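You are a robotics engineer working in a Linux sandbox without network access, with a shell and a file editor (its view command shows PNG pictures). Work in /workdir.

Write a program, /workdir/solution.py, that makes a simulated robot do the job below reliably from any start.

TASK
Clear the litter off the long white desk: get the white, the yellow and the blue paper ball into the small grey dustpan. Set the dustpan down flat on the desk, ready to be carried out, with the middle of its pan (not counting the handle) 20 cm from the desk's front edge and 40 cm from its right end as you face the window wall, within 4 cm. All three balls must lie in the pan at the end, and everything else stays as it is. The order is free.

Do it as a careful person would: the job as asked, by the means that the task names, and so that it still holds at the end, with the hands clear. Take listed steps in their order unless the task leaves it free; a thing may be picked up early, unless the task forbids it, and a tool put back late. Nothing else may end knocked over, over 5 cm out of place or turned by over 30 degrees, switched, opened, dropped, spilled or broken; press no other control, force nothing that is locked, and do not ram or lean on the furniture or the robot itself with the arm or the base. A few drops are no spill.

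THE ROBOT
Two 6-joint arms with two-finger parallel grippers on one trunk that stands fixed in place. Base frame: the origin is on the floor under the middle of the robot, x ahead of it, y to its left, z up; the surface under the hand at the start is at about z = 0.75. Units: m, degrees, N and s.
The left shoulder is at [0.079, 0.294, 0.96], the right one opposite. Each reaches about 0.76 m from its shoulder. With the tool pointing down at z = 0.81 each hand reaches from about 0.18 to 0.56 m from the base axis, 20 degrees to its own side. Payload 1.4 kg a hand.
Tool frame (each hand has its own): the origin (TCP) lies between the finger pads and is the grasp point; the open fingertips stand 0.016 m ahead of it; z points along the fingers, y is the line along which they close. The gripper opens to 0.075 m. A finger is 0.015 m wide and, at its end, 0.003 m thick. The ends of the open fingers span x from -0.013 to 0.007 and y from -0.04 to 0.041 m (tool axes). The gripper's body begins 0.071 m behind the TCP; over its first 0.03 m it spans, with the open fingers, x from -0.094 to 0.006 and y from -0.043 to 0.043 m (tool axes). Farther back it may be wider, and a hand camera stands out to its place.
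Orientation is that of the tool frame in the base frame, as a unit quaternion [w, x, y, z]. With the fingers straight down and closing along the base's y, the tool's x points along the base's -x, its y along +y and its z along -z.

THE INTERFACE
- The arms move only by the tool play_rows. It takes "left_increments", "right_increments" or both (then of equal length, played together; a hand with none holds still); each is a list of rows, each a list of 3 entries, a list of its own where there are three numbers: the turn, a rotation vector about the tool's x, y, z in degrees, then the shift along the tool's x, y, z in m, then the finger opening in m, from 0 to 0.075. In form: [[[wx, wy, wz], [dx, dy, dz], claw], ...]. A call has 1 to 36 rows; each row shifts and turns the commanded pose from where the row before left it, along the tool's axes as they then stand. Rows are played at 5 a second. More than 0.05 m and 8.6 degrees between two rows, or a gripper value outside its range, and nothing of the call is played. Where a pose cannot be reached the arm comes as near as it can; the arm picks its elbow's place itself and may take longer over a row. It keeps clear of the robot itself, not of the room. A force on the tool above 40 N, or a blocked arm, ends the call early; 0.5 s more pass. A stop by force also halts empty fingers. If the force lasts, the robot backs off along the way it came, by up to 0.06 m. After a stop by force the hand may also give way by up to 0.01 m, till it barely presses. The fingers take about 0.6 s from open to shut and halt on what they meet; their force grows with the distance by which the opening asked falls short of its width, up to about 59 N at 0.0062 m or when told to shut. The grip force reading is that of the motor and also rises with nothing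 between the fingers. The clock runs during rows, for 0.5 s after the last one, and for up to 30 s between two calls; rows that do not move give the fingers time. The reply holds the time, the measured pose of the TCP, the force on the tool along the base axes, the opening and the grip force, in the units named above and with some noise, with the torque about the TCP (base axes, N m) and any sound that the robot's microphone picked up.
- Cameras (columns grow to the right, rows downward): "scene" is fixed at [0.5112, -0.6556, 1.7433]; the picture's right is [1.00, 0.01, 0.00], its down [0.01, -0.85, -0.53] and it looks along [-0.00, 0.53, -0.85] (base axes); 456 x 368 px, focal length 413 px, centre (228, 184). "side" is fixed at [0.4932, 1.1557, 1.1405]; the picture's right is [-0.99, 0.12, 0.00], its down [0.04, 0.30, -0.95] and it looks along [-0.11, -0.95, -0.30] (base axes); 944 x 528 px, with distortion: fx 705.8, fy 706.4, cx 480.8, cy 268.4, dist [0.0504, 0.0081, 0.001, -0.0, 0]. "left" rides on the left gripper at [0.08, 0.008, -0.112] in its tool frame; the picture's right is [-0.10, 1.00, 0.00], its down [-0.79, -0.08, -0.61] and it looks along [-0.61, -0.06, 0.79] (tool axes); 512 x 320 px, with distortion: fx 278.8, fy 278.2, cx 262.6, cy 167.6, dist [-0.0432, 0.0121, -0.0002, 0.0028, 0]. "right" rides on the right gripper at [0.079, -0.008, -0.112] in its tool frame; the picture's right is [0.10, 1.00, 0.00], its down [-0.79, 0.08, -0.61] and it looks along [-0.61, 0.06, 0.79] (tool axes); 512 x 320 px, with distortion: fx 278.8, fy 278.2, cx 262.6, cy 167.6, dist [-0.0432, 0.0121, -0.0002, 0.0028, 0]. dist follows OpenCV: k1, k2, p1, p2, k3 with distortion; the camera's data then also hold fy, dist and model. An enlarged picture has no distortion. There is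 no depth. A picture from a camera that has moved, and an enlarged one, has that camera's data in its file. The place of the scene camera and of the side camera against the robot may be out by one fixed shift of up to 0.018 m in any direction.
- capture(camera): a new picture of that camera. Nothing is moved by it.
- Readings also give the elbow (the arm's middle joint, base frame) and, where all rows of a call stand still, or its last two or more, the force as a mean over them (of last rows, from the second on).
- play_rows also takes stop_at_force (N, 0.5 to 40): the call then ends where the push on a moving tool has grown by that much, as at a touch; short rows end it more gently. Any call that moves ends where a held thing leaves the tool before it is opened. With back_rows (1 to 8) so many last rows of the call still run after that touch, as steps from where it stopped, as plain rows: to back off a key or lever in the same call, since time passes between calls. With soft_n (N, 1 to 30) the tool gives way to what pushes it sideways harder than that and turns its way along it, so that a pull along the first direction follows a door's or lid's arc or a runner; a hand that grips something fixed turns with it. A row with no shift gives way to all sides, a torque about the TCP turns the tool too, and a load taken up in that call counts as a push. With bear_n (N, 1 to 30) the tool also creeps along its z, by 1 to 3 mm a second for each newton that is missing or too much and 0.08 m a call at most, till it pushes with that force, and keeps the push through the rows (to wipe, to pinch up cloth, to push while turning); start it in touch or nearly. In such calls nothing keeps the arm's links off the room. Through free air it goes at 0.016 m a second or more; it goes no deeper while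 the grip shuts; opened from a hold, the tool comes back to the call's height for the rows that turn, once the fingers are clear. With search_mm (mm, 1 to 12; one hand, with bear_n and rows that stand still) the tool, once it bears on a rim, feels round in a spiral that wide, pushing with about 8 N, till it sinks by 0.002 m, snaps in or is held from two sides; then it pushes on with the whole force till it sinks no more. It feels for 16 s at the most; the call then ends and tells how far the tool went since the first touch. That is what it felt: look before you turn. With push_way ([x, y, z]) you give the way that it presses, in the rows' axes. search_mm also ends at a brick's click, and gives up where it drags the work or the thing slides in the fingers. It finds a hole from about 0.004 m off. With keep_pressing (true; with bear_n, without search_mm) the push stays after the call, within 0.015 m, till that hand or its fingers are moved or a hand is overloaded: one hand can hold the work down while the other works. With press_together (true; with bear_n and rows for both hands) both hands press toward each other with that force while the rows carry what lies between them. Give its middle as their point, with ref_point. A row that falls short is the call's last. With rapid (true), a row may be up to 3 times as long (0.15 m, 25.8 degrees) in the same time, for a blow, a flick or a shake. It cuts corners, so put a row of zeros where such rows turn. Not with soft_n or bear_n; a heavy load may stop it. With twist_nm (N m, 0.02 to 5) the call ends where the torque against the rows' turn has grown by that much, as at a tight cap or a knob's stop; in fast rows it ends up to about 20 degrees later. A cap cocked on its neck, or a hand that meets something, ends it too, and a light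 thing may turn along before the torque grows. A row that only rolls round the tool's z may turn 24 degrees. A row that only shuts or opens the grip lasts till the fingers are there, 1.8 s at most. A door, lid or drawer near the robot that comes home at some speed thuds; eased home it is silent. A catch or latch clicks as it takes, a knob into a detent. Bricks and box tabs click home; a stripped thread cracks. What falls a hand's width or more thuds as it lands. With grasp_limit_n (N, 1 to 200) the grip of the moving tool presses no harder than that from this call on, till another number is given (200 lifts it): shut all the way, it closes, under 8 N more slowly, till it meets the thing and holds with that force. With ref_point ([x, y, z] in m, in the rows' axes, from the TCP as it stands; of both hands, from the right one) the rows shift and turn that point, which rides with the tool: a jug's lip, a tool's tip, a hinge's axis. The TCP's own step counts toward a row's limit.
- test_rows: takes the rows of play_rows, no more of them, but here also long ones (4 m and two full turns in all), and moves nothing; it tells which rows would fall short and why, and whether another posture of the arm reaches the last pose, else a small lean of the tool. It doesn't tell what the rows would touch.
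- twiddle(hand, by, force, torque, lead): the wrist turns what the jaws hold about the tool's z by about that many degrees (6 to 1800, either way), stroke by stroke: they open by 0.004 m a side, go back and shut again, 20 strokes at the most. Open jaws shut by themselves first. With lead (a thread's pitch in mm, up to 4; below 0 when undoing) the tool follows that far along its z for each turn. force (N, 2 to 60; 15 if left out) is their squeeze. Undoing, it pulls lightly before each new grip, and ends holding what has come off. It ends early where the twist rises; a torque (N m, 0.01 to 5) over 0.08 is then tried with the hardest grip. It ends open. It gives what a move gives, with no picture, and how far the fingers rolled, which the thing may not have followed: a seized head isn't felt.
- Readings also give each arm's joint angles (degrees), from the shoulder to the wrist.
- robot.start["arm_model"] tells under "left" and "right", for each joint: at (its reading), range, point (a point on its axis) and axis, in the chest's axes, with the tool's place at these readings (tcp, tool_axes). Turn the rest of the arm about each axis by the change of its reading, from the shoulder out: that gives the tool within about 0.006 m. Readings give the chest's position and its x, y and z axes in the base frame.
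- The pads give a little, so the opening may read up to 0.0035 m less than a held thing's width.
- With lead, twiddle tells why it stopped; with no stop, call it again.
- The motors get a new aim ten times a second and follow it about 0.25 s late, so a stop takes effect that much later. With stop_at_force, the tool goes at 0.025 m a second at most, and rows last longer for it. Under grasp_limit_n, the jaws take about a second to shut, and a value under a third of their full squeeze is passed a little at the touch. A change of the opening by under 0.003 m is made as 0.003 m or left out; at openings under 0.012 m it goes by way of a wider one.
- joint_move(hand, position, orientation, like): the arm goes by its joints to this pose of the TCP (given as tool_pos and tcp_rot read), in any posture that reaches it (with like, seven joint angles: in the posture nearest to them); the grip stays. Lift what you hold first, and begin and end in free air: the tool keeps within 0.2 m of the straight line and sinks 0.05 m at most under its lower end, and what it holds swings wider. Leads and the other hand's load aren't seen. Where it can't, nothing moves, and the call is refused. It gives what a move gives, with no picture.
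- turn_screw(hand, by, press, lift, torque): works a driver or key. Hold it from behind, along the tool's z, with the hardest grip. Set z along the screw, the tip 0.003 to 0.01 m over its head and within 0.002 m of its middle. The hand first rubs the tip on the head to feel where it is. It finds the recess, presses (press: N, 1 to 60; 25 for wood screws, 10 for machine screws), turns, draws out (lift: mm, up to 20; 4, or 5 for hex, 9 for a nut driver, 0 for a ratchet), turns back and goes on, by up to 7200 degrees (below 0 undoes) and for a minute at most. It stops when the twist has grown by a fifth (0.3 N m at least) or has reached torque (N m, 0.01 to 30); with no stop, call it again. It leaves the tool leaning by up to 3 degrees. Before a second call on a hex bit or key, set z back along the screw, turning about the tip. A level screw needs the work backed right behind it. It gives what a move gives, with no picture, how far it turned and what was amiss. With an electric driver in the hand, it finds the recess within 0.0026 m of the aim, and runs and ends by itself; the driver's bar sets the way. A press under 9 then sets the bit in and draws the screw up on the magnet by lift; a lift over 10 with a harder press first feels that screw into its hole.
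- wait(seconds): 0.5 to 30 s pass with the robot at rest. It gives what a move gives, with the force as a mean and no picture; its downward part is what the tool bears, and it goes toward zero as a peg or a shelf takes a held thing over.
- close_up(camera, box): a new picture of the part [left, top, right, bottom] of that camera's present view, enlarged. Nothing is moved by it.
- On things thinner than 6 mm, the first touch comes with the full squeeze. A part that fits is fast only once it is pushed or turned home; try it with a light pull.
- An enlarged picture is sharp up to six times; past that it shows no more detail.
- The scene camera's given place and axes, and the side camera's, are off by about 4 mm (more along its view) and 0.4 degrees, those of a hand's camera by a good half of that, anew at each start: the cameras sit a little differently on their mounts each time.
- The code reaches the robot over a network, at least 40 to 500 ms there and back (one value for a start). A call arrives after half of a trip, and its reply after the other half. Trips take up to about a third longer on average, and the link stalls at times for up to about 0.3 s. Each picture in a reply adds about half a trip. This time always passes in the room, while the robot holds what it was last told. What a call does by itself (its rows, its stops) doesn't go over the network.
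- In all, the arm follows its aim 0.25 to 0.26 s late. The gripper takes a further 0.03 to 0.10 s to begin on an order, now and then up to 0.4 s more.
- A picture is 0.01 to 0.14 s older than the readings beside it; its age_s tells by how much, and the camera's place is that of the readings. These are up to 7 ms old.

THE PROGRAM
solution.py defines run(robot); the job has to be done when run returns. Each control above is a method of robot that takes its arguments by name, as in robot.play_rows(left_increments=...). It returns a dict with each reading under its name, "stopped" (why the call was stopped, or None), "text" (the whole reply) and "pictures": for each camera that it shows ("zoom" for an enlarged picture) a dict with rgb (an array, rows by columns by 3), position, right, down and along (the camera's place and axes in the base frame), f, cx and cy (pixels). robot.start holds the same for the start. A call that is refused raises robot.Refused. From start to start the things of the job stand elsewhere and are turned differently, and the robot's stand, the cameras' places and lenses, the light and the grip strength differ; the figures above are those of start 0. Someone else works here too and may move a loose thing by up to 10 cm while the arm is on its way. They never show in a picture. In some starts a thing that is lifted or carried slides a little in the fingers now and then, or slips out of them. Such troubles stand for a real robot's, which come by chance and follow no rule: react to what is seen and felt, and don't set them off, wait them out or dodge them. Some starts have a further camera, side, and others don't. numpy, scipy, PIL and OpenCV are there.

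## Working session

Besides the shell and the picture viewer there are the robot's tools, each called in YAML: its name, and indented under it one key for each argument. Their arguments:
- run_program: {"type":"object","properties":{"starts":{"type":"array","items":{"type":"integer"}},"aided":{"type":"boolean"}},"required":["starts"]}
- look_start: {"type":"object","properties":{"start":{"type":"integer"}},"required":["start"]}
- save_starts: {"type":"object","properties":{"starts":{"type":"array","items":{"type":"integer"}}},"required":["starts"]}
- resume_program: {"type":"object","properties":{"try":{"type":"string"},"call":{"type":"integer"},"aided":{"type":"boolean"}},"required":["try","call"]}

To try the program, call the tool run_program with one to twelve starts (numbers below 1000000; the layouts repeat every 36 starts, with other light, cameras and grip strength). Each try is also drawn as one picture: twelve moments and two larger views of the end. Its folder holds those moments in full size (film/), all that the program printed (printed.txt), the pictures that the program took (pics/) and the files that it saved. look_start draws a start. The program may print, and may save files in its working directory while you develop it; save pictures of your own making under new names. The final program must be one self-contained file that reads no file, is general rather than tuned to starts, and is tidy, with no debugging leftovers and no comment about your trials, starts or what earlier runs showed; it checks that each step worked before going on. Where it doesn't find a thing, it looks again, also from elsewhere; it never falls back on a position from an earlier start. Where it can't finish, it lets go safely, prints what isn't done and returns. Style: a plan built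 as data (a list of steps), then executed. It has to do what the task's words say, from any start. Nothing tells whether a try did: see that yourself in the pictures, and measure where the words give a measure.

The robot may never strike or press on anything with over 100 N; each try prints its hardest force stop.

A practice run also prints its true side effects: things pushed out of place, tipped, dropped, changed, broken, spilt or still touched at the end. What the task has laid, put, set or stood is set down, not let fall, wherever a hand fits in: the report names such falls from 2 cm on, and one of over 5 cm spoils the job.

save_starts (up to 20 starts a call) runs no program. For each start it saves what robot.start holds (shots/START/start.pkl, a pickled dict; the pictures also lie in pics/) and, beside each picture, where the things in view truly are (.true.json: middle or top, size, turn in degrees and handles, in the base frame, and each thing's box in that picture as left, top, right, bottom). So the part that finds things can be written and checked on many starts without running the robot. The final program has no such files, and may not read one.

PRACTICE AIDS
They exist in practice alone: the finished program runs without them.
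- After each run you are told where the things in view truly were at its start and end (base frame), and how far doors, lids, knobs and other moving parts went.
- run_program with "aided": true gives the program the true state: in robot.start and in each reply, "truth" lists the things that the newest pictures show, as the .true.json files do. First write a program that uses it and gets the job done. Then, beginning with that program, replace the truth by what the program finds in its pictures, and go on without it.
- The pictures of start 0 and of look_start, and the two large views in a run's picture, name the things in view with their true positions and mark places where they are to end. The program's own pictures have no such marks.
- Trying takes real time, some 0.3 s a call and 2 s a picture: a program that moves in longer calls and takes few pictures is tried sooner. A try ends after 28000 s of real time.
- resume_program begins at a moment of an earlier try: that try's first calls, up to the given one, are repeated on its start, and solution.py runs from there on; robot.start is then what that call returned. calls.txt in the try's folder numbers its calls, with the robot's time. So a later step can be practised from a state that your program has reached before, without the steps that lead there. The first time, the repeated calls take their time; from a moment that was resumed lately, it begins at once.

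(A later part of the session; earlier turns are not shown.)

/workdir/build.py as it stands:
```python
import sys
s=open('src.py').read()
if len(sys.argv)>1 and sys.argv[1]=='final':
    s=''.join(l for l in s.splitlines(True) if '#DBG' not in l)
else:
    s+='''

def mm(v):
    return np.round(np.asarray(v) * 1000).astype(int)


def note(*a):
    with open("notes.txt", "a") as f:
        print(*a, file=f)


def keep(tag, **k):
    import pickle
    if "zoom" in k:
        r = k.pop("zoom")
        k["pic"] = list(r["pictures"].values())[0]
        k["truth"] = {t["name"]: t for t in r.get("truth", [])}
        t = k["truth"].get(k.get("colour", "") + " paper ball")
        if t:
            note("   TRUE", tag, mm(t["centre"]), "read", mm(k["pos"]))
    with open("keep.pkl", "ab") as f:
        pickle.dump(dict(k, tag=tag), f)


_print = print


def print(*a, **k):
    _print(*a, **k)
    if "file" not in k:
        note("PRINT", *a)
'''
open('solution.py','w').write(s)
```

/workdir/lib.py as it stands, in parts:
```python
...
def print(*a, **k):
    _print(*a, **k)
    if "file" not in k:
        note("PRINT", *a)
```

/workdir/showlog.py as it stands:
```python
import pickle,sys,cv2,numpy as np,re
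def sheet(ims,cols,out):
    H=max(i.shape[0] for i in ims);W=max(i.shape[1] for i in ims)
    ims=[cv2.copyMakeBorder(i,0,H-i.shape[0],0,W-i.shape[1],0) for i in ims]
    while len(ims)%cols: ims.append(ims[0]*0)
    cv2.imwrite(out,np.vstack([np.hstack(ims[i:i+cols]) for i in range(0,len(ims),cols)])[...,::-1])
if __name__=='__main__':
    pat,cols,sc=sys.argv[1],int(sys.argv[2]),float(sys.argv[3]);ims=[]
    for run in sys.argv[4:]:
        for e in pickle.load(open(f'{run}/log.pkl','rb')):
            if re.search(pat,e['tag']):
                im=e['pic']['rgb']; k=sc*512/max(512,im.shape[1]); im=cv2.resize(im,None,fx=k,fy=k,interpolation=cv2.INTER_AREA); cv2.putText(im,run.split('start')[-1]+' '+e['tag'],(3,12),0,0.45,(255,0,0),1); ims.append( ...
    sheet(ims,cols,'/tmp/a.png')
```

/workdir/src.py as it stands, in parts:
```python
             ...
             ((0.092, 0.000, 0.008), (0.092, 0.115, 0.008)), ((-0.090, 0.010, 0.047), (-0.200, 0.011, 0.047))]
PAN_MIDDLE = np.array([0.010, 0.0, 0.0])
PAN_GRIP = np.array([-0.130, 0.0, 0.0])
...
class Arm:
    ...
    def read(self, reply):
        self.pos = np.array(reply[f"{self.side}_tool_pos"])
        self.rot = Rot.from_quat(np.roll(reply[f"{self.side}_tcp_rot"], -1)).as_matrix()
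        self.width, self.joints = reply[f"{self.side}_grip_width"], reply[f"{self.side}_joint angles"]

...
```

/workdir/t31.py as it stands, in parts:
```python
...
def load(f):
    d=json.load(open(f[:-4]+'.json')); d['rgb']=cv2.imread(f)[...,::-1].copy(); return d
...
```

```bash
cd /workdir; cat runs/022_start143/notes.txt | head -40; python - <<'E'
import json
d=json.load(open('shots/0/pics/'+sorted(__import__('os').listdir('shots/0/pics'))[-1])) if False else None
import os
print(os.listdir('shots/0/pics'))
t=json.load(open('shots/0/pics/000_scene.true.json'))
for x in (t if isinstance(t,list) else t.get('things',t)): print(x)
E
```

```text
corner [ 197 -357  750] [0.003 0.13 ] [ 0.63 -0.03]
hand corner [ 200 -620  750] [ 0.023 -0.013] [0.28 0.09]
hand corner [ 194 -620  750] [ 0.028 -0.013] [0.09 0.2 ]
pan 0.77 [ 522 -205  750] -5.5
 seek white 0.89 [524  26 766] True
 seek yellow 0.99 [634   6 766] True
 seek blue 0.99 [582 196 766] True
pan off [135  15   0]
== set the dustpan at its place
 handle 0.68 [3 7 0] -1.0 tilt 0
 handle 0.68 [2 8 0] 1.0 tilt 0
   settle [-5  0 -2] [-4  1 -4] [33. 97. 50.]
   settle [-1  0 -2] [-3  0 -4] [38. 99. 43.]
 handle width 22 [-3  0 37]
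   settle [ 0 -1  2] [3 2 2] [ 28. 114.  38.]
   down [ 8  0 -5] 41
corner [ 200 -300  750] [0.003 0.048] [0.6  0.06]
pan 0.86 [ 408 -230  750] 92.0
pan off [7 1 0]
== put the blue ball into the dustpan
 seek blue 0.99 [583 204 766] True
  view 0.99 [579 190 766] lean 0.1 miss 0.1 tilt 20 lag [1 0 1] in hand [-12 -17 170]
  view 0.97 [576 188 766] lean -0.4 miss 0.1 tilt 20 lag [-3 -1  4] in hand [10 74 97]
  view 0.99 [576 196 762] lean -1.9 miss 0.7 tilt 20 lag [ 1 -1  4] in hand [  9   3 101]
  view 0.98 [576 195 762] lean -1.8 miss 0.3 tilt 20 lag [-2  0  3] in hand [-1 -2 58]
   settle [1 0 5] [ 2  0 -3] [59. 64. 36.]
  view 0.98 [575 195 763] lean -2.1 miss 0.5 tilt 20 lag [-1  0  8] in hand [ 2 -1  7]
 ball width 31
 pan at gate 0.85 [0 0 0] [0 1 3] offset [-7 -8 -4]
   settle [1 1 1] [ 0 -1 -3] [63. 64.  1.]
   down [  4  -5 -15] 33
corner [ 200 -300  750] [0.003 0.048] [0.6  0.06]
pan 0.86 [ 408 -230  750] 92.0
  in pan blue 0.75 [ 20 -58  20]
pan off [7 1 0]
== put the white ball into the dustpan
 seek white 0.88 [526  34 766] True
  view 0.99 [518  20 766] lean -0.0 miss 0.1 tilt 25 lag [1 0 5] in hand [ -9 -20 174]
  view 0.98 [518  20 766] lean 0.0 miss 0.0 tilt 24 lag [-3 -2  4] in hand [10 77 98]
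  view 0.96 [518  24 764] lean -0.9 miss 0.4 tilt 24 lag [-1  0  3] in hand [ 6  1 99]
['000_scene.png', '000_left.json', '000_left.png', '000_side.true.json', '000_scene.json', '000_scene.true.json', '000_right.true.json', '000_right.png', '000_left.true.json', '000_side.json', '000_right.json', '000_side.png']
{'name': 'white paper ball', 'centre': [0.48, 0.173, 0.766], 'size': [0.044, 0.037, 0.032], 'yaw': 51.0, 'tilt': 3, 'foot_top_z': [0.749, 0.783], 'box': [217, 114, 231, 125]}
{'name': 'dustpan', 'top': [0.549, -0.102, 0.755], 'size': [0.143, 0.202], 'yaw': 6.0}
{'name': 'yellow paper ball', 'centre': [0.611, 0.077, 0.766], 'size': [0.041, 0.035, 0.032], 'yaw': -23.0, 'tilt': 0, 'foot_top_z': [0.75, 0.782], 'box': [261, 138, 275, 151]}
{'name': 'blue paper ball', 'centre': [0.628, 0.182, 0.766], 'size': [0.038, 0.033, 0.032], 'yaw': 180.0, 'tilt': 2, 'foot_top_z': [0.749, 0.783], 'box': [266, 111, 278, 122]}
{'name': 'small dustpan', 'centre': [0.511, -0.106, 0.782], 'size': [0.343, 0.245, 0.064], 'yaw': 6.0, 'tilt': 0, 'foot_top_z': [0.75, 0.814], 'handles': [[0.393, -0.118, 0.799]], 'box': [168, 155, 304, 245]}
{'name': 'long desk top', 'top': [0.57, 0.08, 0.75], 'size': [1.04, 0.66], 'yaw': -90.0}
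{'name': 'sponge', 'centre': [0.66, 0.31, 0.766], 'corners': [[0.704, 0.278, 0.753], [0.673, 0.362, 0.753], [0.617, 0.342, 0.767], [0.647, 0.258, 0.779]], 'top_z': 0.782, 'box': [266, 71, 295, 102]}
{'name': 'yellow dust cloth', 'centre': [0.565, 0.465, 0.751], 'corners': [[0.66, 0.385, 0.758], [0.649, 0.569, 0.751], [0.461, 0.554, 0.751], [0.474, 0.367, 0.751]], 'top_z': 0.758, 'own_corners': [[0.461, 0.554, 0.751], [0.474, 0.367, 0.751], [0.66, 0.385, 0.758], [0.649, 0.569, 0.751]], 'lies_open': 0.96, 'box': [220, 36, 279, 78]}
{'name': 'spray cleaner trigger', 'centre': [0.696, 0.427, 0.975], 'handles': [[0.689, 0.43, 0.97]], 'moves': 'turns', 'axis': [-0.34, -0.94, 0.0], 'pivot': [0.7, 0.426, 0.998], 'now': -0.0, 'shut_open': [0.0, 20.0], 'box': [294, 1, 299, 14]}
```

```bash
cd /workdir; cp src.py src_v3.py; sed -i 's/^PAN_MIDDLE = np.array(\[0.010, 0.0, 0.0\])/PAN_MIDDLE = np.array([0.007, 0.0, 0.0])/' src.py; python build.py final; python -m py_compile solution.py && echo ok; python -m pyflakes solution.py 2>&1 | head; awk 'length>120{print FILENAME": "FNR": "length}' solution.py; grep -n "note(\|keep(\|DBG\|truth\|open(" solution.py; wc -l solution.py; python - <<'E'
import ast,re
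s=open('solution.py').read()
t=ast.parse(s)
names=[n.name for n in ast.walk(t) if isinstance(n,(ast.FunctionDef,ast.ClassDef))]
names+=[x.id for n in t.body if isinstance(n,ast.Assign) for tt in n.targets for x in ast.walk(tt) if isinstance(x,ast.Name)]
for n in names:
    if len(re.findall(r'\b'+n+r'\b',s))<2: print('unused',n)
for f in ast.walk(t):
    if isinstance(f,ast.FunctionDef):
        st={x.id for x in ast.walk(f) if isinstance(x,ast.Name) and isinstance(x.ctx,ast.Store)}
        ld={x.id for x in ast.walk(f) if isinstance(x,ast.Name) and isinstance(x.ctx,ast.Load)}
        if st-ld-{'_'}: print(f.name,st-ld)
E
```

```text
ok
python3.13: No module named pyflakes
772 solution.py
```

run_program:
  starts: [1152,1153,1154,1155,1156,1157,1158,1159,1160,1161,1162,1163]

```text
start 1152: the program ran to its end; ended at 206 s after 124 calls; force stops 0; side effects: none; picture: runs/023_start1152/film.png
truly, at the start (base frame, m): white paper ball middle [0.48, 0.173, 0.766], turned 51.0 degrees; dustpan top [0.549, -0.102, 0.755], turned 6.0 degrees; yellow paper ball middle [0.611, 0.077, 0.766], turned -23.0 degrees; blue paper ball middle [0.628, 0.182, 0.766], turned 180.0 degrees; small dustpan middle [0.511, -0.106, 0.782], turned 6.0 degrees; long desk top top [0.57, 0.08, 0.75], turned -90.0 degrees
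truly, at the end (base frame, m): white paper ball middle [0.429, -0.095, 0.767], turned -130.0 degrees; dustpan top [0.391, -0.099, 0.755], turned 91.0 degrees; yellow paper ball middle [0.325, -0.082, 0.77], turned -44.0 degrees; blue paper ball middle [0.371, -0.105, 0.77], turned 143.0 degrees; small dustpan middle [0.392, -0.137, 0.782], turned 91.0 degrees; long desk top top [0.57, 0.08, 0.75], turned -90.0 degrees; yellow dust cloth middle [0.565, 0.465, 0.751], its own corners [[0.461, 0.554, 0.751], [0.474, 0.367, 0.751], [0.66, 0.385, 0.758], [0.649, 0.569, 0.751]], 96% lying open
truly, parts that move: desk fan speed dial turns from 0 (shut) to 120 (open) degrees: 0 at the start, 0 to 0 on the way, 0 at the end; desk fan vanes turns from 0 (shut) to 180 (open) degrees: 0 at the start, 0 to 0 on the way, 0 at the end; spray cleaner trigger turns from 0 (shut) to 20 (open) degrees: -0 at the start, -0 to -0 on the way, -0 at the end; blue chest top drawer slides from 0 (shut) to 280 (open) mm: 0 at the start, 0 to 0 on the way, 0 at the end
Setback: stopped in row 5 (left hand): the held thing left the tool; the commanded pose is now the measured one
Done.

start 1153: the program ran to its end; ended at 234 s after 135 calls; force stops 0; side effects: none; picture: runs/023_start1153/film.png
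truly, at the start (base frame, m): white paper ball middle [0.474, 0.075, 0.766], turned -155.0 degrees; dustpan top [0.514, -0.251, 0.755], turned 106.0 degrees; yellow paper ball middle [0.658, 0.007, 0.766], turned 88.0 degrees; blue paper ball middle [0.526, 0.177, 0.766], turned -44.0 degrees; small dustpan middle [0.524, -0.288, 0.782], turned 106.0 degrees; long desk top top [0.57, -0.07, 0.75], turned -90.0 degrees; yellow dust cloth middle [0.565, 0.315, 0.751], its own corners [[0.461, 0.404, 0.751], [0.474, 0.217, 0.751], [0.66, 0.235, 0.758], [0.649, 0.419, 0.751]], 96% lying open; spray cleaner trigger middle [0.696, 0.277, 0.975], turned to -0.0 degrees (shut 0.0, open 20.0)
truly, at the end (base frame, m): white paper ball middle [0.447, -0.235, 0.77], turned 180.0 degrees; dustpan top [0.394, -0.252, 0.755], turned 92.0 degrees; yellow paper ball middle [0.333, -0.216, 0.767], turned 118.0 degrees; blue paper ball middle [0.399, -0.272, 0.769], turned -63.0 degrees; small dustpan middle [0.395, -0.29, 0.782], turned 92.0 degrees; long desk top top [0.57, -0.07, 0.75], turned -90.0 degrees; yellow dust cloth middle [0.565, 0.315, 0.751], its own corners [[0.461, 0.404, 0.751], [0.475, 0.217, 0.751], [0.66, 0.235, 0.758], [0.649, 0.419, 0.751]], 96% lying open
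truly, parts that move: spray cleaner trigger turns from 0 (shut) to 20 (open) degrees: -0 at the start, -0 to -0 on the way, -0 at the end; desk fan speed dial turns from 0 (shut) to 120 (open) degrees: 0 at the start, 0 to 0 on the way, 0 at the end; desk fan vanes turns from 0 (shut) to 180 (open) degrees: 0 at the start, 0 to 0 on the way, 0 at the end; desk lamp switch slides from 0 (shut) to 2 (open) mm: -0 at the start, -0 to -0 on the way, -0 at the end
Setback: stopped in row 5 (left hand): the held thing left the tool; the commanded pose is now the measured one
Setback: the fingers missed the yellow ball
Done.

start 1154: the program ran to its end; ended at 177 s after 100 calls; force stops 0; side effects: none; picture: runs/023_start1154/film.png
truly, at the start (base frame, m): white paper ball middle [0.44, 0.175, 0.766], turned -64.0 degrees; dustpan top [0.495, -0.048, 0.755], turned 91.0 degrees; yellow paper ball middle [0.547, 0.15, 0.766], turned -22.0 degrees; blue paper ball middle [0.55, 0.243, 0.766], turned -12.0 degrees; small dustpan middle [0.496, -0.086, 0.782], turned 91.0 degrees; long desk top top [0.57, 0.08, 0.75], turned -90.0 degrees
truly, at the end (base frame, m): white paper ball middle [0.459, -0.097, 0.77], turned -91.0 degrees; dustpan top [0.409, -0.097, 0.755], turned 91.0 degrees; yellow paper ball middle [0.347, -0.088, 0.77], turned -56.0 degrees; blue paper ball middle [0.394, -0.109, 0.769], turned -49.0 degrees; small dustpan middle [0.41, -0.134, 0.782], turned 91.0 degrees; long desk top top [0.57, 0.08, 0.75], turned -90.0 degrees; yellow dust cloth middle [0.565, 0.465, 0.751], its own corners [[0.461, 0.554, 0.751], [0.474, 0.367, 0.751], [0.66, 0.385, 0.758], [0.649, 0.569, 0.751]], 96% lying open
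truly, parts that move: desk fan speed dial turns from 0 (shut) to 120 (open) degrees: 0 at the start, 0 to 0 on the way, 0 at the end; desk fan vanes turns from 0 (shut) to 180 (open) degrees: 0 at the start, 0 to 0 on the way, 0 at the end; desk lamp switch slides from 0 (shut) to 2 (open) mm: -0 at the start, -0 to -0 on the way, -0 at the end; spray cleaner trigger turns from 0 (shut) to 20 (open) degrees: -0 at the start, -0 to -0 on the way, -0 at the end
Done.

start 1155: the program ran to its end; ended at 253 s after 153 calls; force stops 0; side effects: none; picture: runs/023_start1155/film.png
truly, at the start (base frame, m): white paper ball middle [0.561, 0.176, 0.766], turned 179.0 degrees; dustpan top [0.601, -0.102, 0.755], turned 10.0 degrees; yellow paper ball middle [0.645, 0.101, 0.766], turned -174.0 degrees; blue paper ball middle [0.591, 0.273, 0.766], turned 10.0 degrees; small dustpan middle [0.564, -0.109, 0.782], turned 10.0 degrees; long desk top top [0.62, 0.03, 0.75], turned -90.0 degrees
truly, at the end (base frame, m): white paper ball middle [0.501, -0.154, 0.77], turned 154.0 degrees; dustpan top [0.45, -0.154, 0.755], turned 90.0 degrees; yellow paper ball middle [0.389, -0.142, 0.77], turned -42.0 degrees; blue paper ball middle [0.436, -0.162, 0.77], turned -37.0 degrees; small dustpan middle [0.45, -0.192, 0.782], turned 90.0 degrees; long desk top top [0.62, 0.03, 0.75], turned -90.0 degrees
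truly, parts that move: desk fan speed dial turns from 0 (shut) to 120 (open) degrees: 0 at the start, 0 to 0 on the way, 0 at the end; desk fan vanes turns from 0 (shut) to 180 (open) degrees: 0 at the start, 0 to 0 on the way, 0 at the end; spray cleaner trigger turns from 0 (shut) to 20 (open) degrees: -0 at the start, -0 to -0 on the way, -0 at the end
Setback: the fingers missed the yellow ball
Setback: stopped in row 5 (left hand): the held thing left the tool; the commanded pose is now the measured one
Done.

start 1156: the program ran to its end; ended at 157 s after 98 calls; force stops 0; side effects: none; picture: runs/023_start1156/film.png
truly, at the start (base frame, m): white paper ball middle [0.448, 0.146, 0.766], turned -147.0 degrees; dustpan top [0.61, -0.092, 0.755], turned 90.0 degrees; yellow paper ball middle [0.539, 0.095, 0.766], turned -86.0 degrees; blue paper ball middle [0.527, 0.283, 0.766], turned -82.0 degrees; small dustpan middle [0.61, -0.13, 0.782], turned 90.0 degrees; long desk top top [0.57, 0.08, 0.75], turned -90.0 degrees; yellow dust cloth middle [0.565, 0.465, 0.751], its own corners [[0.461, 0.554, 0.751], [0.474, 0.367, 0.751], [0.66, 0.385, 0.758], [0.649, 0.569, 0.751]], 96% lying open; spray cleaner trigger middle [0.696, 0.428, 0.975], turned to -0.0 degrees (shut 0.0, open 20.0)
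truly, at the end (base frame, m): white paper ball middle [0.456, -0.105, 0.77], turned 179.0 degrees; dustpan top [0.404, -0.11, 0.755], turned 88.0 degrees; yellow paper ball middle [0.345, -0.087, 0.77], turned -116.0 degrees; blue paper ball middle [0.392, -0.115, 0.77], turned -132.0 degrees; small dustpan middle [0.403, -0.148, 0.782], turned 88.0 degrees; long desk top top [0.57, 0.08, 0.75], turned -90.0 degrees; yellow dust cloth middle [0.565, 0.465, 0.751], its own corners [[0.461, 0.554, 0.751], [0.474, 0.367, 0.751], [0.66, 0.385, 0.758], [0.649, 0.569, 0.751]], 96% lying open
truly, parts that move: spray cleaner trigger turns from 0 (shut) to 20 (open) degrees: -0 at the start, -0 to -0 on the way, -0 at the end; desk fan speed dial turns from 0 (shut) to 120 (open) degrees: 0 at the start, 0 to 0 on the way, 0 at the end; desk fan vanes turns from 0 (shut) to 180 (open) degrees: 0 at the start, 0 to 0 on the way, 0 at the end; desk lamp switch slides from 0 (shut) to 2 (open) mm: -0 at the start, -0 to -0 on the way, -0 at the end
Done.

start 1157: the program ran to its end; ended at 181 s after 97 calls; force stops 0; side effects: none; picture: runs/023_start1157/film.png
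truly, at the start (base frame, m): white paper ball middle [0.432, 0.196, 0.766], turned -44.0 degrees; dustpan top [0.559, -0.146, 0.755], turned 84.0 degrees; yellow paper ball middle [0.545, 0.148, 0.766], turned -14.0 degrees; blue paper ball middle [0.522, 0.276, 0.766], turned -132.0 degrees; small dustpan middle [0.555, -0.184, 0.782], turned 84.0 degrees; long desk top top [0.57, 0.03, 0.75], turned -90.0 degrees; yellow dust cloth middle [0.565, 0.415, 0.751], its own corners [[0.461, 0.504, 0.751], [0.474, 0.317, 0.751], [0.66, 0.335, 0.758], [0.649, 0.519, 0.751]], 96% lying open
truly, at the end (base frame, m): white paper ball middle [0.448, -0.166, 0.769], turned -78.0 degrees; dustpan top [0.398, -0.157, 0.755], turned 89.0 degrees; yellow paper ball middle [0.34, -0.145, 0.77], turned -53.0 degrees; blue paper ball middle [0.392, -0.179, 0.769], turned 176.0 degrees; small dustpan middle [0.398, -0.195, 0.782], turned 89.0 degrees; long desk top top [0.57, 0.03, 0.75], turned -90.0 degrees; yellow dust cloth middle [0.565, 0.415, 0.751], its own corners [[0.461, 0.504, 0.751], [0.474, 0.317, 0.751], [0.66, 0.335, 0.758], [0.649, 0.519, 0.751]], 96% lying open
truly, parts that move: desk fan speed dial turns from 0 (shut) to 120 (open) degrees: 0 at the start, 0 to 0 on the way, 0 at the end; desk fan vanes turns from 0 (shut) to 180 (open) degrees: 0 at the start, 0 to 0 on the way, 0 at the end; desk lamp switch slides from 0 (shut) to 2 (open) mm: -0 at the start, -0 to -0 on the way, -0 at the end; spray cleaner trigger turns from 0 (shut) to 20 (open) degrees: -0 at the start, -0 to -0 on the way, -0 at the end
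Done.

start 1158: the program ran to its end; ended at 154 s after 96 calls; force stops 0; side effects: none; picture: runs/023_start1158/film.png
truly, at the start (base frame, m): white paper ball middle [0.549, 0.049, 0.766], turned 116.0 degrees; dustpan top [0.552, -0.181, 0.755], turned 94.0 degrees; yellow paper ball middle [0.667, 0.023, 0.766], turned -116.0 degrees; blue paper ball middle [0.69, 0.101, 0.766], turned -65.0 degrees; small dustpan middle [0.555, -0.219, 0.782], turned 94.0 degrees; long desk top top [0.57, -0.02, 0.75], turned -90.0 degrees
truly, at the end (base frame, m): white paper ball middle [0.456, -0.192, 0.77], turned 90.0 degrees; dustpan top [0.394, -0.203, 0.755], turned 91.0 degrees; yellow paper ball middle [0.341, -0.172, 0.77], turned -152.0 degrees; blue paper ball middle [0.396, -0.2, 0.77], turned -94.0 degrees; small dustpan middle [0.395, -0.241, 0.782], turned 91.0 degrees; long desk top top [0.57, -0.02, 0.75], turned -90.0 degrees; yellow dust cloth middle [0.565, 0.365, 0.751], its own corners [[0.461, 0.454, 0.751], [0.474, 0.267, 0.751], [0.66, 0.285, 0.758], [0.649, 0.469, 0.751]], 96% lying open
truly, parts that move: desk fan speed dial turns from 0 (shut) to 120 (open) degrees: 0 at the start, 0 to 0 on the way, 0 at the end; desk fan vanes turns from 0 (shut) to 180 (open) degrees: 0 at the start, 0 to 0 on the way, 0 at the end; desk lamp switch slides from 0 (shut) to 2 (open) mm: -0 at the start, -0 to -0 on the way, -0 at the end; spray cleaner trigger turns from 0 (shut) to 20 (open) degrees: -0 at the start, -0 to -0 on the way, -0 at the end; blue chest top drawer slides from 0 (shut) to 280 (open) mm: 0 at the start, 0 to 0 on the way, 0 at the end
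Done.

start 1159: the program ran to its end; ended at 186 s after 99 calls; force stops 0; side effects: none; picture: runs/023_start1159/film.png
truly, at the start (base frame, m): white paper ball middle [0.473, 0.173, 0.766], turned -157.0 degrees; dustpan top [0.61, -0.142, 0.755], turned 90.0 degrees; yellow paper ball middle [0.578, 0.043, 0.766], turned 120.0 degrees; blue paper ball middle [0.643, 0.142, 0.766], turned 57.0 degrees; small dustpan middle [0.61, -0.18, 0.782], turned 90.0 degrees; long desk top top [0.57, 0.03, 0.75], turned -90.0 degrees; yellow dust cloth middle [0.565, 0.415, 0.751], its own corners [[0.461, 0.504, 0.751], [0.474, 0.317, 0.751], [0.66, 0.335, 0.758], [0.649, 0.519, 0.751]], 96% lying open; spray cleaner trigger middle [0.696, 0.377, 0.975], turned to -0.0 degrees (shut 0.0, open 20.0)
truly, at the end (base frame, m): white paper ball middle [0.448, -0.142, 0.77], turned 158.0 degrees; dustpan top [0.407, -0.15, 0.755], turned 91.0 degrees; yellow paper ball middle [0.401, -0.149, 0.77], turned 100.0 degrees; blue paper ball middle [0.348, -0.12, 0.77], turned 14.0 degrees; small dustpan middle [0.407, -0.188, 0.782], turned 91.0 degrees; long desk top top [0.57, 0.03, 0.75], turned -90.0 degrees; yellow dust cloth middle [0.565, 0.415, 0.751], its own corners [[0.461, 0.504, 0.751], [0.474, 0.317, 0.751], [0.66, 0.335, 0.758], [0.649, 0.519, 0.751]], 96% lying open
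truly, parts that move: spray cleaner trigger turns from 0 (shut) to 20 (open) degrees: -0 at the start, -0 to -0 on the way, -0 at the end; desk fan speed dial turns from 0 (shut) to 120 (open) degrees: 0 at the start, 0 to 0 on the way, 0 at the end; desk fan vanes turns from 0 (shut) to 180 (open) degrees: 0 at the start, 0 to 0 on the way, 0 at the end
Done.

start 1160: the program ran to its end; ended at 177 s after 99 calls; force stops 0; side effects: none; picture: runs/023_start1160/film.png
truly, at the start (base frame, m): white paper ball middle [0.493, 0.208, 0.766], turned 148.0 degrees; dustpan top [0.61, -0.092, 0.755], turned 90.0 degrees; yellow paper ball middle [0.596, 0.089, 0.766], turned -83.0 degrees; blue paper ball middle [0.528, 0.285, 0.766], turned 130.0 degrees; small dustpan middle [0.61, -0.13, 0.782], turned 90.0 degrees; long desk top top [0.57, 0.08, 0.75], turned -90.0 degrees; yellow dust cloth middle [0.565, 0.465, 0.751], its own corners [[0.461, 0.554, 0.751], [0.474, 0.367, 0.751], [0.66, 0.385, 0.758], [0.649, 0.569, 0.751]], 96% lying open; spray cleaner trigger middle [0.696, 0.427, 0.975], turned to -0.0 degrees (shut 0.0, open 20.0)
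truly, at the end (base frame, m): white paper ball middle [0.438, -0.105, 0.77], turned 126.0 degrees; dustpan top [0.392, -0.115, 0.755], turned 89.0 degrees; yellow paper ball middle [0.338, -0.085, 0.77], turned -96.0 degrees; blue paper ball middle [0.385, -0.114, 0.77], turned 99.0 degrees; small dustpan middle [0.392, -0.153, 0.782], turned 89.0 degrees; long desk top top [0.57, 0.08, 0.75], turned -90.0 degrees; yellow dust cloth middle [0.565, 0.465, 0.751], its own corners [[0.461, 0.554, 0.751], [0.474, 0.367, 0.751], [0.66, 0.385, 0.758], [0.649, 0.569, 0.751]], 96% lying open
truly, parts that move: spray cleaner trigger turns from 0 (shut) to 20 (open) degrees: -0 at the start, -0 to -0 on the way, -0 at the end; desk fan speed dial turns from 0 (shut) to 120 (open) degrees: 0 at the start, 0 to 0 on the way, 0 at the end; desk fan vanes turns from 0 (shut) to 180 (open) degrees: 0 at the start, 0 to 0 on the way, 0 at the end; desk lamp switch slides from 0 (shut) to 2 (open) mm: -0 at the start, -0 to -0 on the way, -0 at the end
Done.

start 1161: the program ran to its end; ended at 154 s after 97 calls; force stops 0; side effects: none; picture: runs/023_start1161/film.png
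truly, at the start (base frame, m): white paper ball middle [0.453, 0.176, 0.766], turned -33.0 degrees; dustpan top [0.495, -0.189, 0.755], turned 12.0 degrees; yellow paper ball middle [0.613, 0.113, 0.766], turned -61.0 degrees; blue paper ball middle [0.545, 0.133, 0.766], turned 97.0 degrees; small dustpan middle [0.458, -0.197, 0.782], turned 12.0 degrees; long desk top top [0.57, -0.02, 0.75], turned -90.0 degrees; yellow dust cloth middle [0.565, 0.365, 0.751], its own corners [[0.461, 0.454, 0.751], [0.474, 0.267, 0.751], [0.66, 0.285, 0.758], [0.649, 0.469, 0.751]], 96% lying open; spray cleaner trigger middle [0.696, 0.327, 0.975], turned to -0.0 degrees (shut 0.0, open 20.0); sponge middle [0.66, 0.21, 0.766]
truly, at the end (base frame, m): white paper ball middle [0.47, -0.19, 0.772], turned -25.0 degrees; dustpan top [0.404, -0.206, 0.755], turned 90.0 degrees; yellow paper ball middle [0.358, -0.171, 0.77], turned -88.0 degrees; blue paper ball middle [0.413, -0.207, 0.77], turned 63.0 degrees; small dustpan middle [0.404, -0.244, 0.782], turned 90.0 degrees; long desk top top [0.57, -0.02, 0.75], turned -90.0 degrees; yellow dust cloth middle [0.565, 0.365, 0.751], its own corners [[0.461, 0.454, 0.751], [0.474, 0.267, 0.751], [0.66, 0.285, 0.758], [0.649, 0.469, 0.751]], 96% lying open
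truly, parts that move: spray cleaner trigger turns from 0 (shut) to 20 (open) degrees: -0 at the start, -0 to -0 on the way, -0 at the end; desk fan speed dial turns from 0 (shut) to 120 (open) degrees: 0 at the start, 0 to 0 on the way, 0 at the end; desk fan vanes turns from 0 (shut) to 180 (open) degrees: 0 at the start, 0 to 0 on the way, 0 at the end
Done.

start 1162: the program ran to its end; ended at 171 s after 102 calls; force stops 0; side effects: none; picture: runs/023_start1162/film.png
truly, at the start (base frame, m): white paper ball middle [0.496, 0.05, 0.766], turned -55.0 degrees; dustpan top [0.481, -0.232, 0.755], turned -8.0 degrees; yellow paper ball middle [0.644, 0.005, 0.766], turned -46.0 degrees; blue paper ball middle [0.562, 0.187, 0.766], turned -31.0 degrees; small dustpan middle [0.444, -0.227, 0.782], turned -8.0 degrees; long desk top top [0.57, -0.02, 0.75], turned -90.0 degrees; yellow dust cloth middle [0.565, 0.365, 0.751], its own corners [[0.461, 0.454, 0.751], [0.474, 0.267, 0.751], [0.66, 0.285, 0.758], [0.649, 0.469, 0.751]], 96% lying open; spray cleaner trigger middle [0.696, 0.327, 0.975], turned to -0.0 degrees (shut 0.0, open 20.0)
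truly, at the end (base frame, m): white paper ball middle [0.44, -0.199, 0.77], turned -78.0 degrees; dustpan top [0.393, -0.201, 0.755], turned 92.0 degrees; yellow paper ball middle [0.322, -0.185, 0.77], turned -81.0 degrees; blue paper ball middle [0.377, -0.22, 0.769], turned -76.0 degrees; small dustpan middle [0.394, -0.239, 0.782], turned 92.0 degrees; long desk top top [0.57, -0.02, 0.75], turned -90.0 degrees; yellow dust cloth middle [0.565, 0.365, 0.751], its own corners [[0.461, 0.454, 0.751], [0.474, 0.267, 0.751], [0.66, 0.285, 0.758], [0.649, 0.469, 0.751]], 96% lying open
truly, parts that move: spray cleaner trigger turns from 0 (shut) to 20 (open) degrees: -0 at the start, -0 to -0 on the way, -0 at the end; desk fan speed dial turns from 0 (shut) to 120 (open) degrees: 0 at the start, 0 to 0 on the way, 0 at the end; desk fan vanes turns from 0 (shut) to 180 (open) degrees: 0 at the start, 0 to 0 on the way, 0 at the end; desk lamp switch slides from 0 (shut) to 2 (open) mm: -0 at the start, -0 to -0 on the way, -0 at the end
Done.

start 1163: the program ran to its end; ended at 151 s after 98 calls; force stops 0; side effects: none; picture: runs/023_start1163/film.png
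truly, at the start (base frame, m): white paper ball middle [0.463, 0.229, 0.766], turned -46.0 degrees; dustpan top [0.61, -0.142, 0.755], turned 90.0 degrees; yellow paper ball middle [0.552, 0.122, 0.766], turned 130.0 degrees; blue paper ball middle [0.647, 0.142, 0.766], turned -22.0 degrees; small dustpan middle [0.61, -0.18, 0.782], turned 90.0 degrees; long desk top top [0.57, 0.03, 0.75], turned -90.0 degrees; yellow dust cloth middle [0.565, 0.415, 0.751], its own corners [[0.461, 0.504, 0.751], [0.474, 0.317, 0.751], [0.66, 0.335, 0.758], [0.649, 0.519, 0.751]], 96% lying open; spray cleaner trigger middle [0.696, 0.377, 0.975], turned to -0.0 degrees (shut 0.0, open 20.0)
truly, at the end (base frame, m): white paper ball middle [0.467, -0.138, 0.77], turned -85.0 degrees; dustpan top [0.401, -0.157, 0.755], turned 89.0 degrees; yellow paper ball middle [0.407, -0.149, 0.77], turned 97.0 degrees; blue paper ball middle [0.346, -0.123, 0.77], turned -62.0 degrees; small dustpan middle [0.4, -0.195, 0.782], turned 89.0 degrees; long desk top top [0.57, 0.03, 0.75], turned -90.0 degrees; yellow dust cloth middle [0.565, 0.415, 0.751], its own corners [[0.461, 0.504, 0.751], [0.474, 0.317, 0.751], [0.66, 0.335, 0.758], [0.649, 0.519, 0.751]], 96% lying open
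truly, parts that move: spray cleaner trigger turns from 0 (shut) to 20 (open) degrees: -0 at the start, -0 to -0 on the way, -0 at the end; desk fan speed dial turns from 0 (shut) to 120 (open) degrees: 0 at the start, 0 to 0 on the way, 0 at the end; desk fan vanes turns from 0 (shut) to 180 (open) degrees: 0 at the start, 0 to 0 on the way, 0 at the end; desk lamp switch slides from 0 (shut) to 2 (open) mm: -0 at the start, -0 to -0 on the way, -0 at the end; blue chest top drawer slides from 0 (shut) to 280 (open) mm: 0 at the start, 0 to 0 on the way, 0 at the end
Done.
```

```bash
cd /workdir; for s in 1152 1153 1155; do echo == $s; grep -n -B7 -A5 "left the tool" runs/023_start$s/calls.txt | cut -c1-220; done; head -5 runs/023_start1152/calls.txt | cut -c1-250; cat pics.py
```

```text
== 1152
== 1153
== 1155
1 0.8 s play_rows
2 3.3 s play_rows
3 4.2 s joint_move
4 5.3 s play_rows
5 8.0 s play_rows
import sys,cv2,glob,numpy as np
from showlog import sheet
run=sys.argv[1]; ims=[]
for n in sys.argv[3:]:
    f=glob.glob(f'{run}/pics/{int(n):03d}_*.png')[0]
    im=cv2.imread(f)[...,::-1].copy(); k=420/im.shape[1]; im=cv2.resize(im,None,fx=k,fy=k,interpolation=cv2.INTER_AREA)
    cv2.putText(im,f.split('/')[-1],(3,12),0,0.45,(255,0,0),1); ims.append(im)
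sheet(ims,int(sys.argv[2]),'/tmp/a.png')
```

View /workdir/runs/023_start1155/film.png

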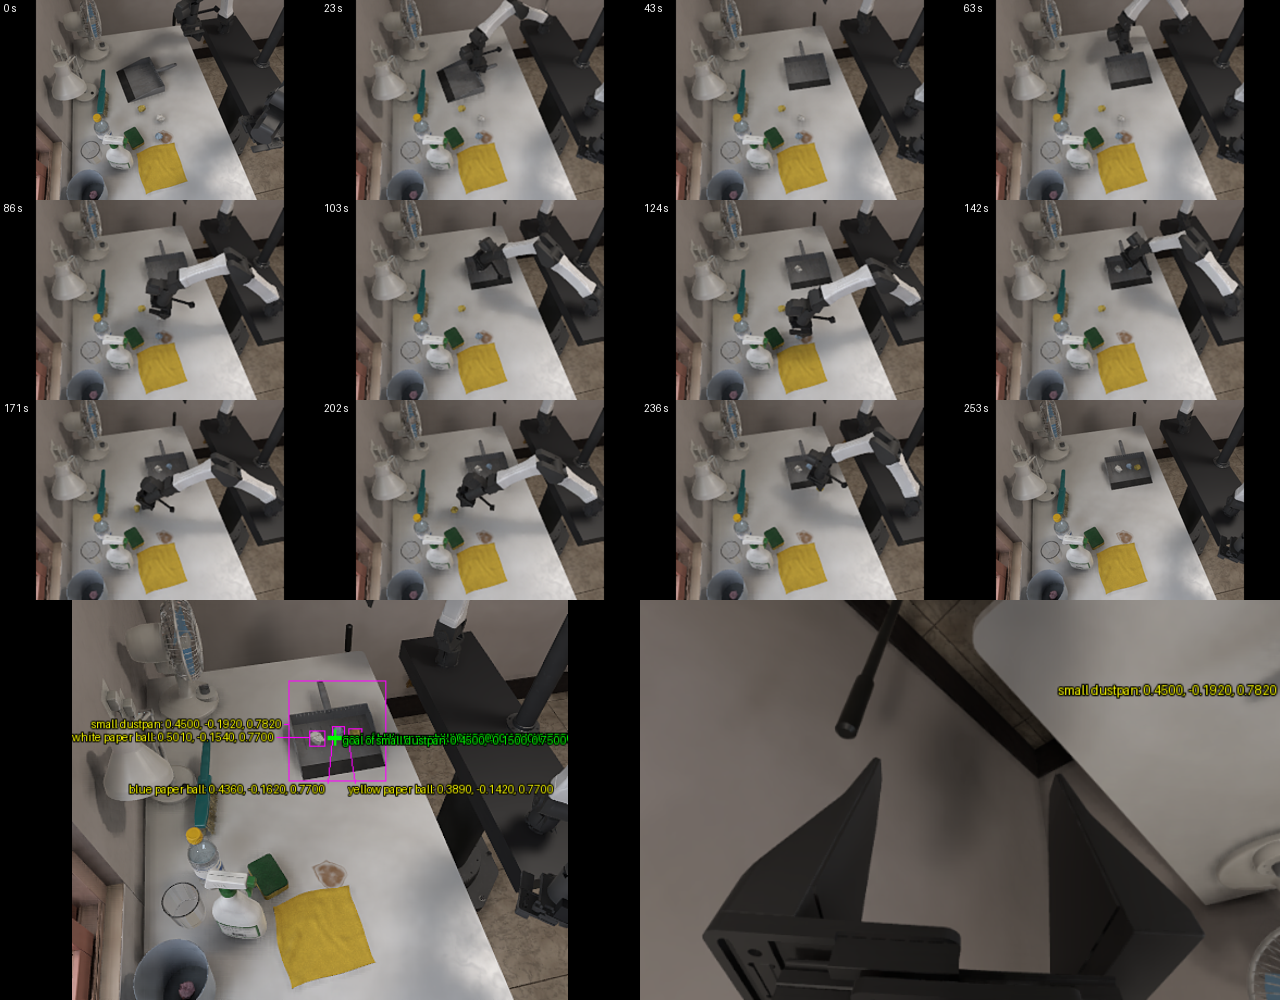

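```bash
cd /workdir; for s in 1152 1153 1155; do echo == $s; awk '{printf "%s:%s:%s ", $1,$2,substr($4,1,4)}' runs/023_start$s/calls.txt; echo; ls runs/023_start$s/pics/*.png | xargs -n1 basename | tr '\n' ' '; echo; done
```

```text
== 1152
1:0.8:play 2:3.3:play 3:4.2:join 4:5.3:play 5:8.0:play 6:8.9:join 7:9.1:capt 8:10.3:clos 9:11.7:clos 10:17.4:play 11:17.5:capt 12:19.1:play 13:19.3:capt 14:20.8:play 15:21.8:play 16:23.6:play 17:24.6:play 18:26.1:play 19:34.0:play 20:35.1:play 21:37.8:play 22:39.2:play 23:40.9:play 24:42.2:play 25:46.7:play 26:47.6:join 27:47.8:capt 28:48.6:clos 29:50.0:clos 30:54.1:play 31:54.4:capt 32:56.7:play 33:56.9:capt 34:58.8:play 35:59.0:capt 36:61.0:play 37:61.2:capt 38:63.3:play 39:66.6:play 40:68.2:play 41:70.1:play 42:70.3:capt 43:73.4:play 44:75.1:wait 45:76.4:play 46:78.0:play 47:79.1:play 48:82.6:play 49:83.5:join 50:83.7:capt 51:84.6:clos 52:86.0:clos 53:87.0:clos 54:90.3:play 55:90.4:capt 56:93.4:play 57:93.6:capt 58:96.0:play 59:96.1:capt 60:98.0:play 61:98.2:capt 62:100.5:play 63:100.7:capt 64:102.8:play 65:106.2:play 66:107.9:play 67:109.4:play 68:109.6:capt 69:112.5:play 70:113.6:play 71:116.3:play 72:117.6:play 73:119.5:play 74:120.7:play 75:124.4:play 76:125.3:join 77:125.5:capt 78:126.3:clos 79:127.6:clos 80:132.1:play 81:132.3:capt 82:134.7:play 83:134.8:capt 84:136.7:play 85:137.0:capt 86:139.6:play 87:139.7:capt 88:141.8:play 89:145.7:play 90:147.3:play 91:150.4:play 92:150.6:capt 93:153.6:play 94:156.3:play 95:157.5:play 96:159.5:play 97:160.8:play 98:164.5:play 99:165.4:join 100:165.6:capt 101:166.3:clos 102:167.6:clos 103:172.5:play 104:172.7:capt 105:175.0:play 106:175.2:capt 107:177.1:play 108:177.3:capt 109:179.7:play 110:179.8:capt 111:181.9:play 112:185.2:play 113:186.9:play 114:189.8:play 115:190.0:capt 116:192.7:play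 117:195.3:play 118:196.8:play 119:198.7:play 120:200.0:play 121:203.7:play 122:204.6:join 123:204.8:capt 124:205.5:clos 
000_left.png 000_right.png 000_scene.png 000_side.png 008_scene.png 009_zoom.png 010_zoom.png 013_right.png 015_right.png 033_scene.png 034_zoom.png 035_zoom.png 038_left.png 040_left.png 042_left.png 045_left.png 051_scene.png 061_scene.png 062_zoom.png 063_zoom.png 064_zoom.png 067_left.png 069_left.png 072_left.png 074_left.png 076_left.png 083_scene.png 094_scene.png 095_zoom.png 096_zoom.png 099_left.png 101_left.png 103_left.png 106_left.png 112_scene.png 121_scene.png 122_zoom.png 123_zoom.png 125_left.png 128_left.png 130_left.png 132_left.png 138_scene.png 147_scene.png 148_zoom.png 
== 1153
1:0.8:play 2:3.1:play 3:4.0:join 4:5.2:play 5:7.5:play 6:8.4:join 7:8.6:capt 8:9.7:clos 9:11.1:clos 10:18.4:play 11:18.6:capt 12:20.2:play 13:20.4:capt 14:21.9:play 15:23.3:play 16:24.6:play 17:26.1:play 18:30.4:play 19:31.5:play 20:34.1:play 21:35.6:play 22:37.3:play 23:38.6:play 24:43.1:play 25:44.0:join 26:44.2:capt 27:45.0:clos 28:46.5:clos 29:50.9:play 30:51.0:capt 31:53.4:play 32:53.6:capt 33:55.5:play 34:55.7:capt 35:57.8:play 36:58.0:capt 37:60.0:play 38:62.7:play 39:64.4:play 40:66.8:play 41:67.0:capt 42:70.8:play 43:73.5:play 44:75.1:play 45:77.0:play 46:78.1:play 47:82.4:play 48:83.3:join 49:83.5:capt 50:84.3:clos 51:85.7:clos 52:89.9:play 53:90.1:capt 54:92.5:play 55:92.7:capt 56:94.5:play 57:94.7:capt 58:97.0:play 59:97.2:capt 60:99.3:play 61:102.3:play 62:104.0:play 63:107.3:play 64:107.5:capt 65:110.9:play 66:113.6:play 67:115.7:play 68:117.6:play 69:118.9:play 70:123.2:play 71:124.1:join 72:124.3:capt 73:125.1:clos 74:126.4:clos 75:132.1:play 76:132.2:capt 77:134.8:play 78:135.0:capt 79:136.9:play 80:137.0:capt 81:140.0:play 82:140.2:capt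 83:142.1:play 84:144.6:play 85:147.6:play 86:149.2:wait 87:150.5:play 88:152.6:play 89:153.7:play 90:157.2:play 91:158.1:join 92:158.4:capt 93:159.2:clos 94:160.4:clos 95:165.5:play 96:165.7:capt 97:168.2:play 98:168.4:capt 99:170.3:play 100:170.5:capt 101:173.2:play 102:173.3:capt 103:175.2:play 104:179.9:play 105:181.6:wait 106:182.9:play 107:184.7:play 108:186.0:play 109:189.5:play 110:190.4:join 111:190.6:capt 112:191.4:clos 113:192.7:clos 114:198.3:play 115:198.5:capt 116:201.1:play 117:201.3:capt 118:203.1:play 119:203.3:capt 120:206.1:play 121:206.3:capt 122:208.3:play 123:211.8:play 124:213.5:play 125:216.8:play 126:217.0:capt 127:220.0:play 128:223.2:play 129:224.5:play 130:226.4:play 131:227.7:play 132:231.7:play 133:232.6:join 134:232.8:capt 135:233.6:clos 
000_left.png 000_right.png 000_scene.png 000_side.png 008_scene.png 009_zoom.png 010_zoom.png 013_right.png 015_right.png 032_scene.png 033_zoom.png 034_zoom.png 037_left.png 039_left.png 041_left.png 044_left.png 050_scene.png 060_scene.png 061_zoom.png 062_zoom.png 065_left.png 067_left.png 069_left.png 072_left.png 078_scene.png 088_scene.png 089_zoom.png 090_zoom.png 093_left.png 095_left.png 097_left.png 100_left.png 112_scene.png 113_zoom.png 114_zoom.png 116_left.png 119_left.png 121_left.png 123_left.png 134_scene.png 135_zoom.png 136_zoom.png 138_left.png 141_left.png 143_left.png 145_left.png 151_scene.png 160_scene.png 161_zoom.png 
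== 1155
1:0.8:play 2:3.1:play 3:3.9:join 4:4.7:play 5:7.4:play 6:8.3:join 7:8.4:capt 8:9.5:clos 9:10.8:clos 10:16.5:play 11:16.6:capt 12:18.1:play 13:18.3:capt 14:19.7:play 15:21.4:play 16:22.8:play 17:30.5:play 18:31.5:play 19:34.2:play 20:35.6:play 21:37.5:play 22:38.7:play 23:43.1:play 24:44.0:join 25:44.2:capt 26:44.9:clos 27:50.6:play 28:50.8:capt 29:52.3:play 30:52.4:capt 31:53.8:play 32:55.5:play 33:56.9:play 34:59.8:play 35:60.8:play 36:63.5:play 37:64.9:play 38:66.5:play 39:67.8:play 40:72.2:play 41:73.1:join 42:73.2:capt 43:74.1:clos 44:75.5:clos 45:79.8:play 46:79.9:capt 47:82.2:play 48:82.3:capt 49:84.2:play 50:84.3:capt 51:86.5:play 52:86.6:capt 53:88.6:play 54:91.5:play 55:93.2:play 56:95.4:play 57:95.6:capt 58:98.9:play 59:99.9:play 60:102.6:play 61:103.6:play 62:105.4:play 63:106.7:play 64:110.5:play 65:111.4:join 66:111.5:capt 67:112.4:clos 68:113.7:clos 69:117.7:play 70:117.9:capt 71:120.2:play 72:120.3:capt 73:122.1:play 74:122.3:capt 75:124.5:play 76:124.6:capt 77:126.6:play 78:129.9:play 79:131.5:play 80:134.8:play 81:134.9:capt 82:138.2:play 83:140.8:play 84:142.1:play 85:143.7:play 86:145.0:play 87:148.8:play 88:149.7:join 89:149.9:capt 90:150.7:clos 91:152.0:clos 92:157.0:play 93:157.1:capt 94:159.4:play 95:159.6:capt 96:161.5:play 97:161.6:capt 98:164.3:play 99:164.4:capt 100:166.2:play 101:170.7:play 102:172.3:wait 103:173.6:play 104:175.4:play 105:176.7:play 106:179.9:play 107:180.8:join 108:180.9:capt 109:181.7:clos 110:183.0:clos 111:188.2:play 112:188.3:capt 113:190.6:play 114:190.8:capt 115:192.6:play 116:192.7:capt 117:195.2:play 118:195.3:capt 119:197.3:play 120:199.9:play 121:202.1:play 122:203.7:wait 123:205.0:play 124:206.6:play 125:207.6:play 126:210.9:play 127:211.7:join 128:211.9:capt 129:212.6:clos 130:213.8:clos 131:218.9:play 132:219.1:capt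 133:221.4:play 134:221.5:capt 135:223.3:play 136:223.5:capt 137:226.2:play 138:226.3:capt 139:228.3:play 140:231.2:play 141:232.8:play 142:235.8:play 143:236.0:capt 144:239.5:play 145:240.6:play 146:243.2:play 147:244.4:play 148:246.3:play 149:247.6:play 150:251.2:play 151:252.1:join 152:252.2:capt 153:252.9:clos 
000_left.png 000_right.png 000_scene.png 000_side.png 008_scene.png 009_zoom.png 010_zoom.png 013_right.png 015_right.png 031_scene.png 032_zoom.png 035_right.png 037_right.png 052_scene.png 053_zoom.png 054_zoom.png 057_left.png 059_left.png 061_left.png 064_left.png 070_scene.png 081_scene.png 082_zoom.png 083_zoom.png 086_left.png 088_left.png 090_left.png 093_left.png 099_scene.png 109_scene.png 110_zoom.png 111_zoom.png 113_left.png 116_left.png 118_left.png 120_left.png 131_scene.png 132_zoom.png 133_zoom.png 135_left.png 138_left.png 140_left.png 142_left.png 153_scene.png 154_zoom.png 155_zoom.png 157_left.png 159_left.png 162_left.png 164_left.png 170_scene.png 180_scene.png 181_zoom.png 
```

```bash
cd /workdir; python pics.py runs/023_start1155 3 118 120 133 140 142 155 162 164 181; cp /tmp/a.png /tmp/b.png;  python pics.py runs/023_start1153 3 97 100 114 121 123 136 143 145 161
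```

```text
(no output)
```

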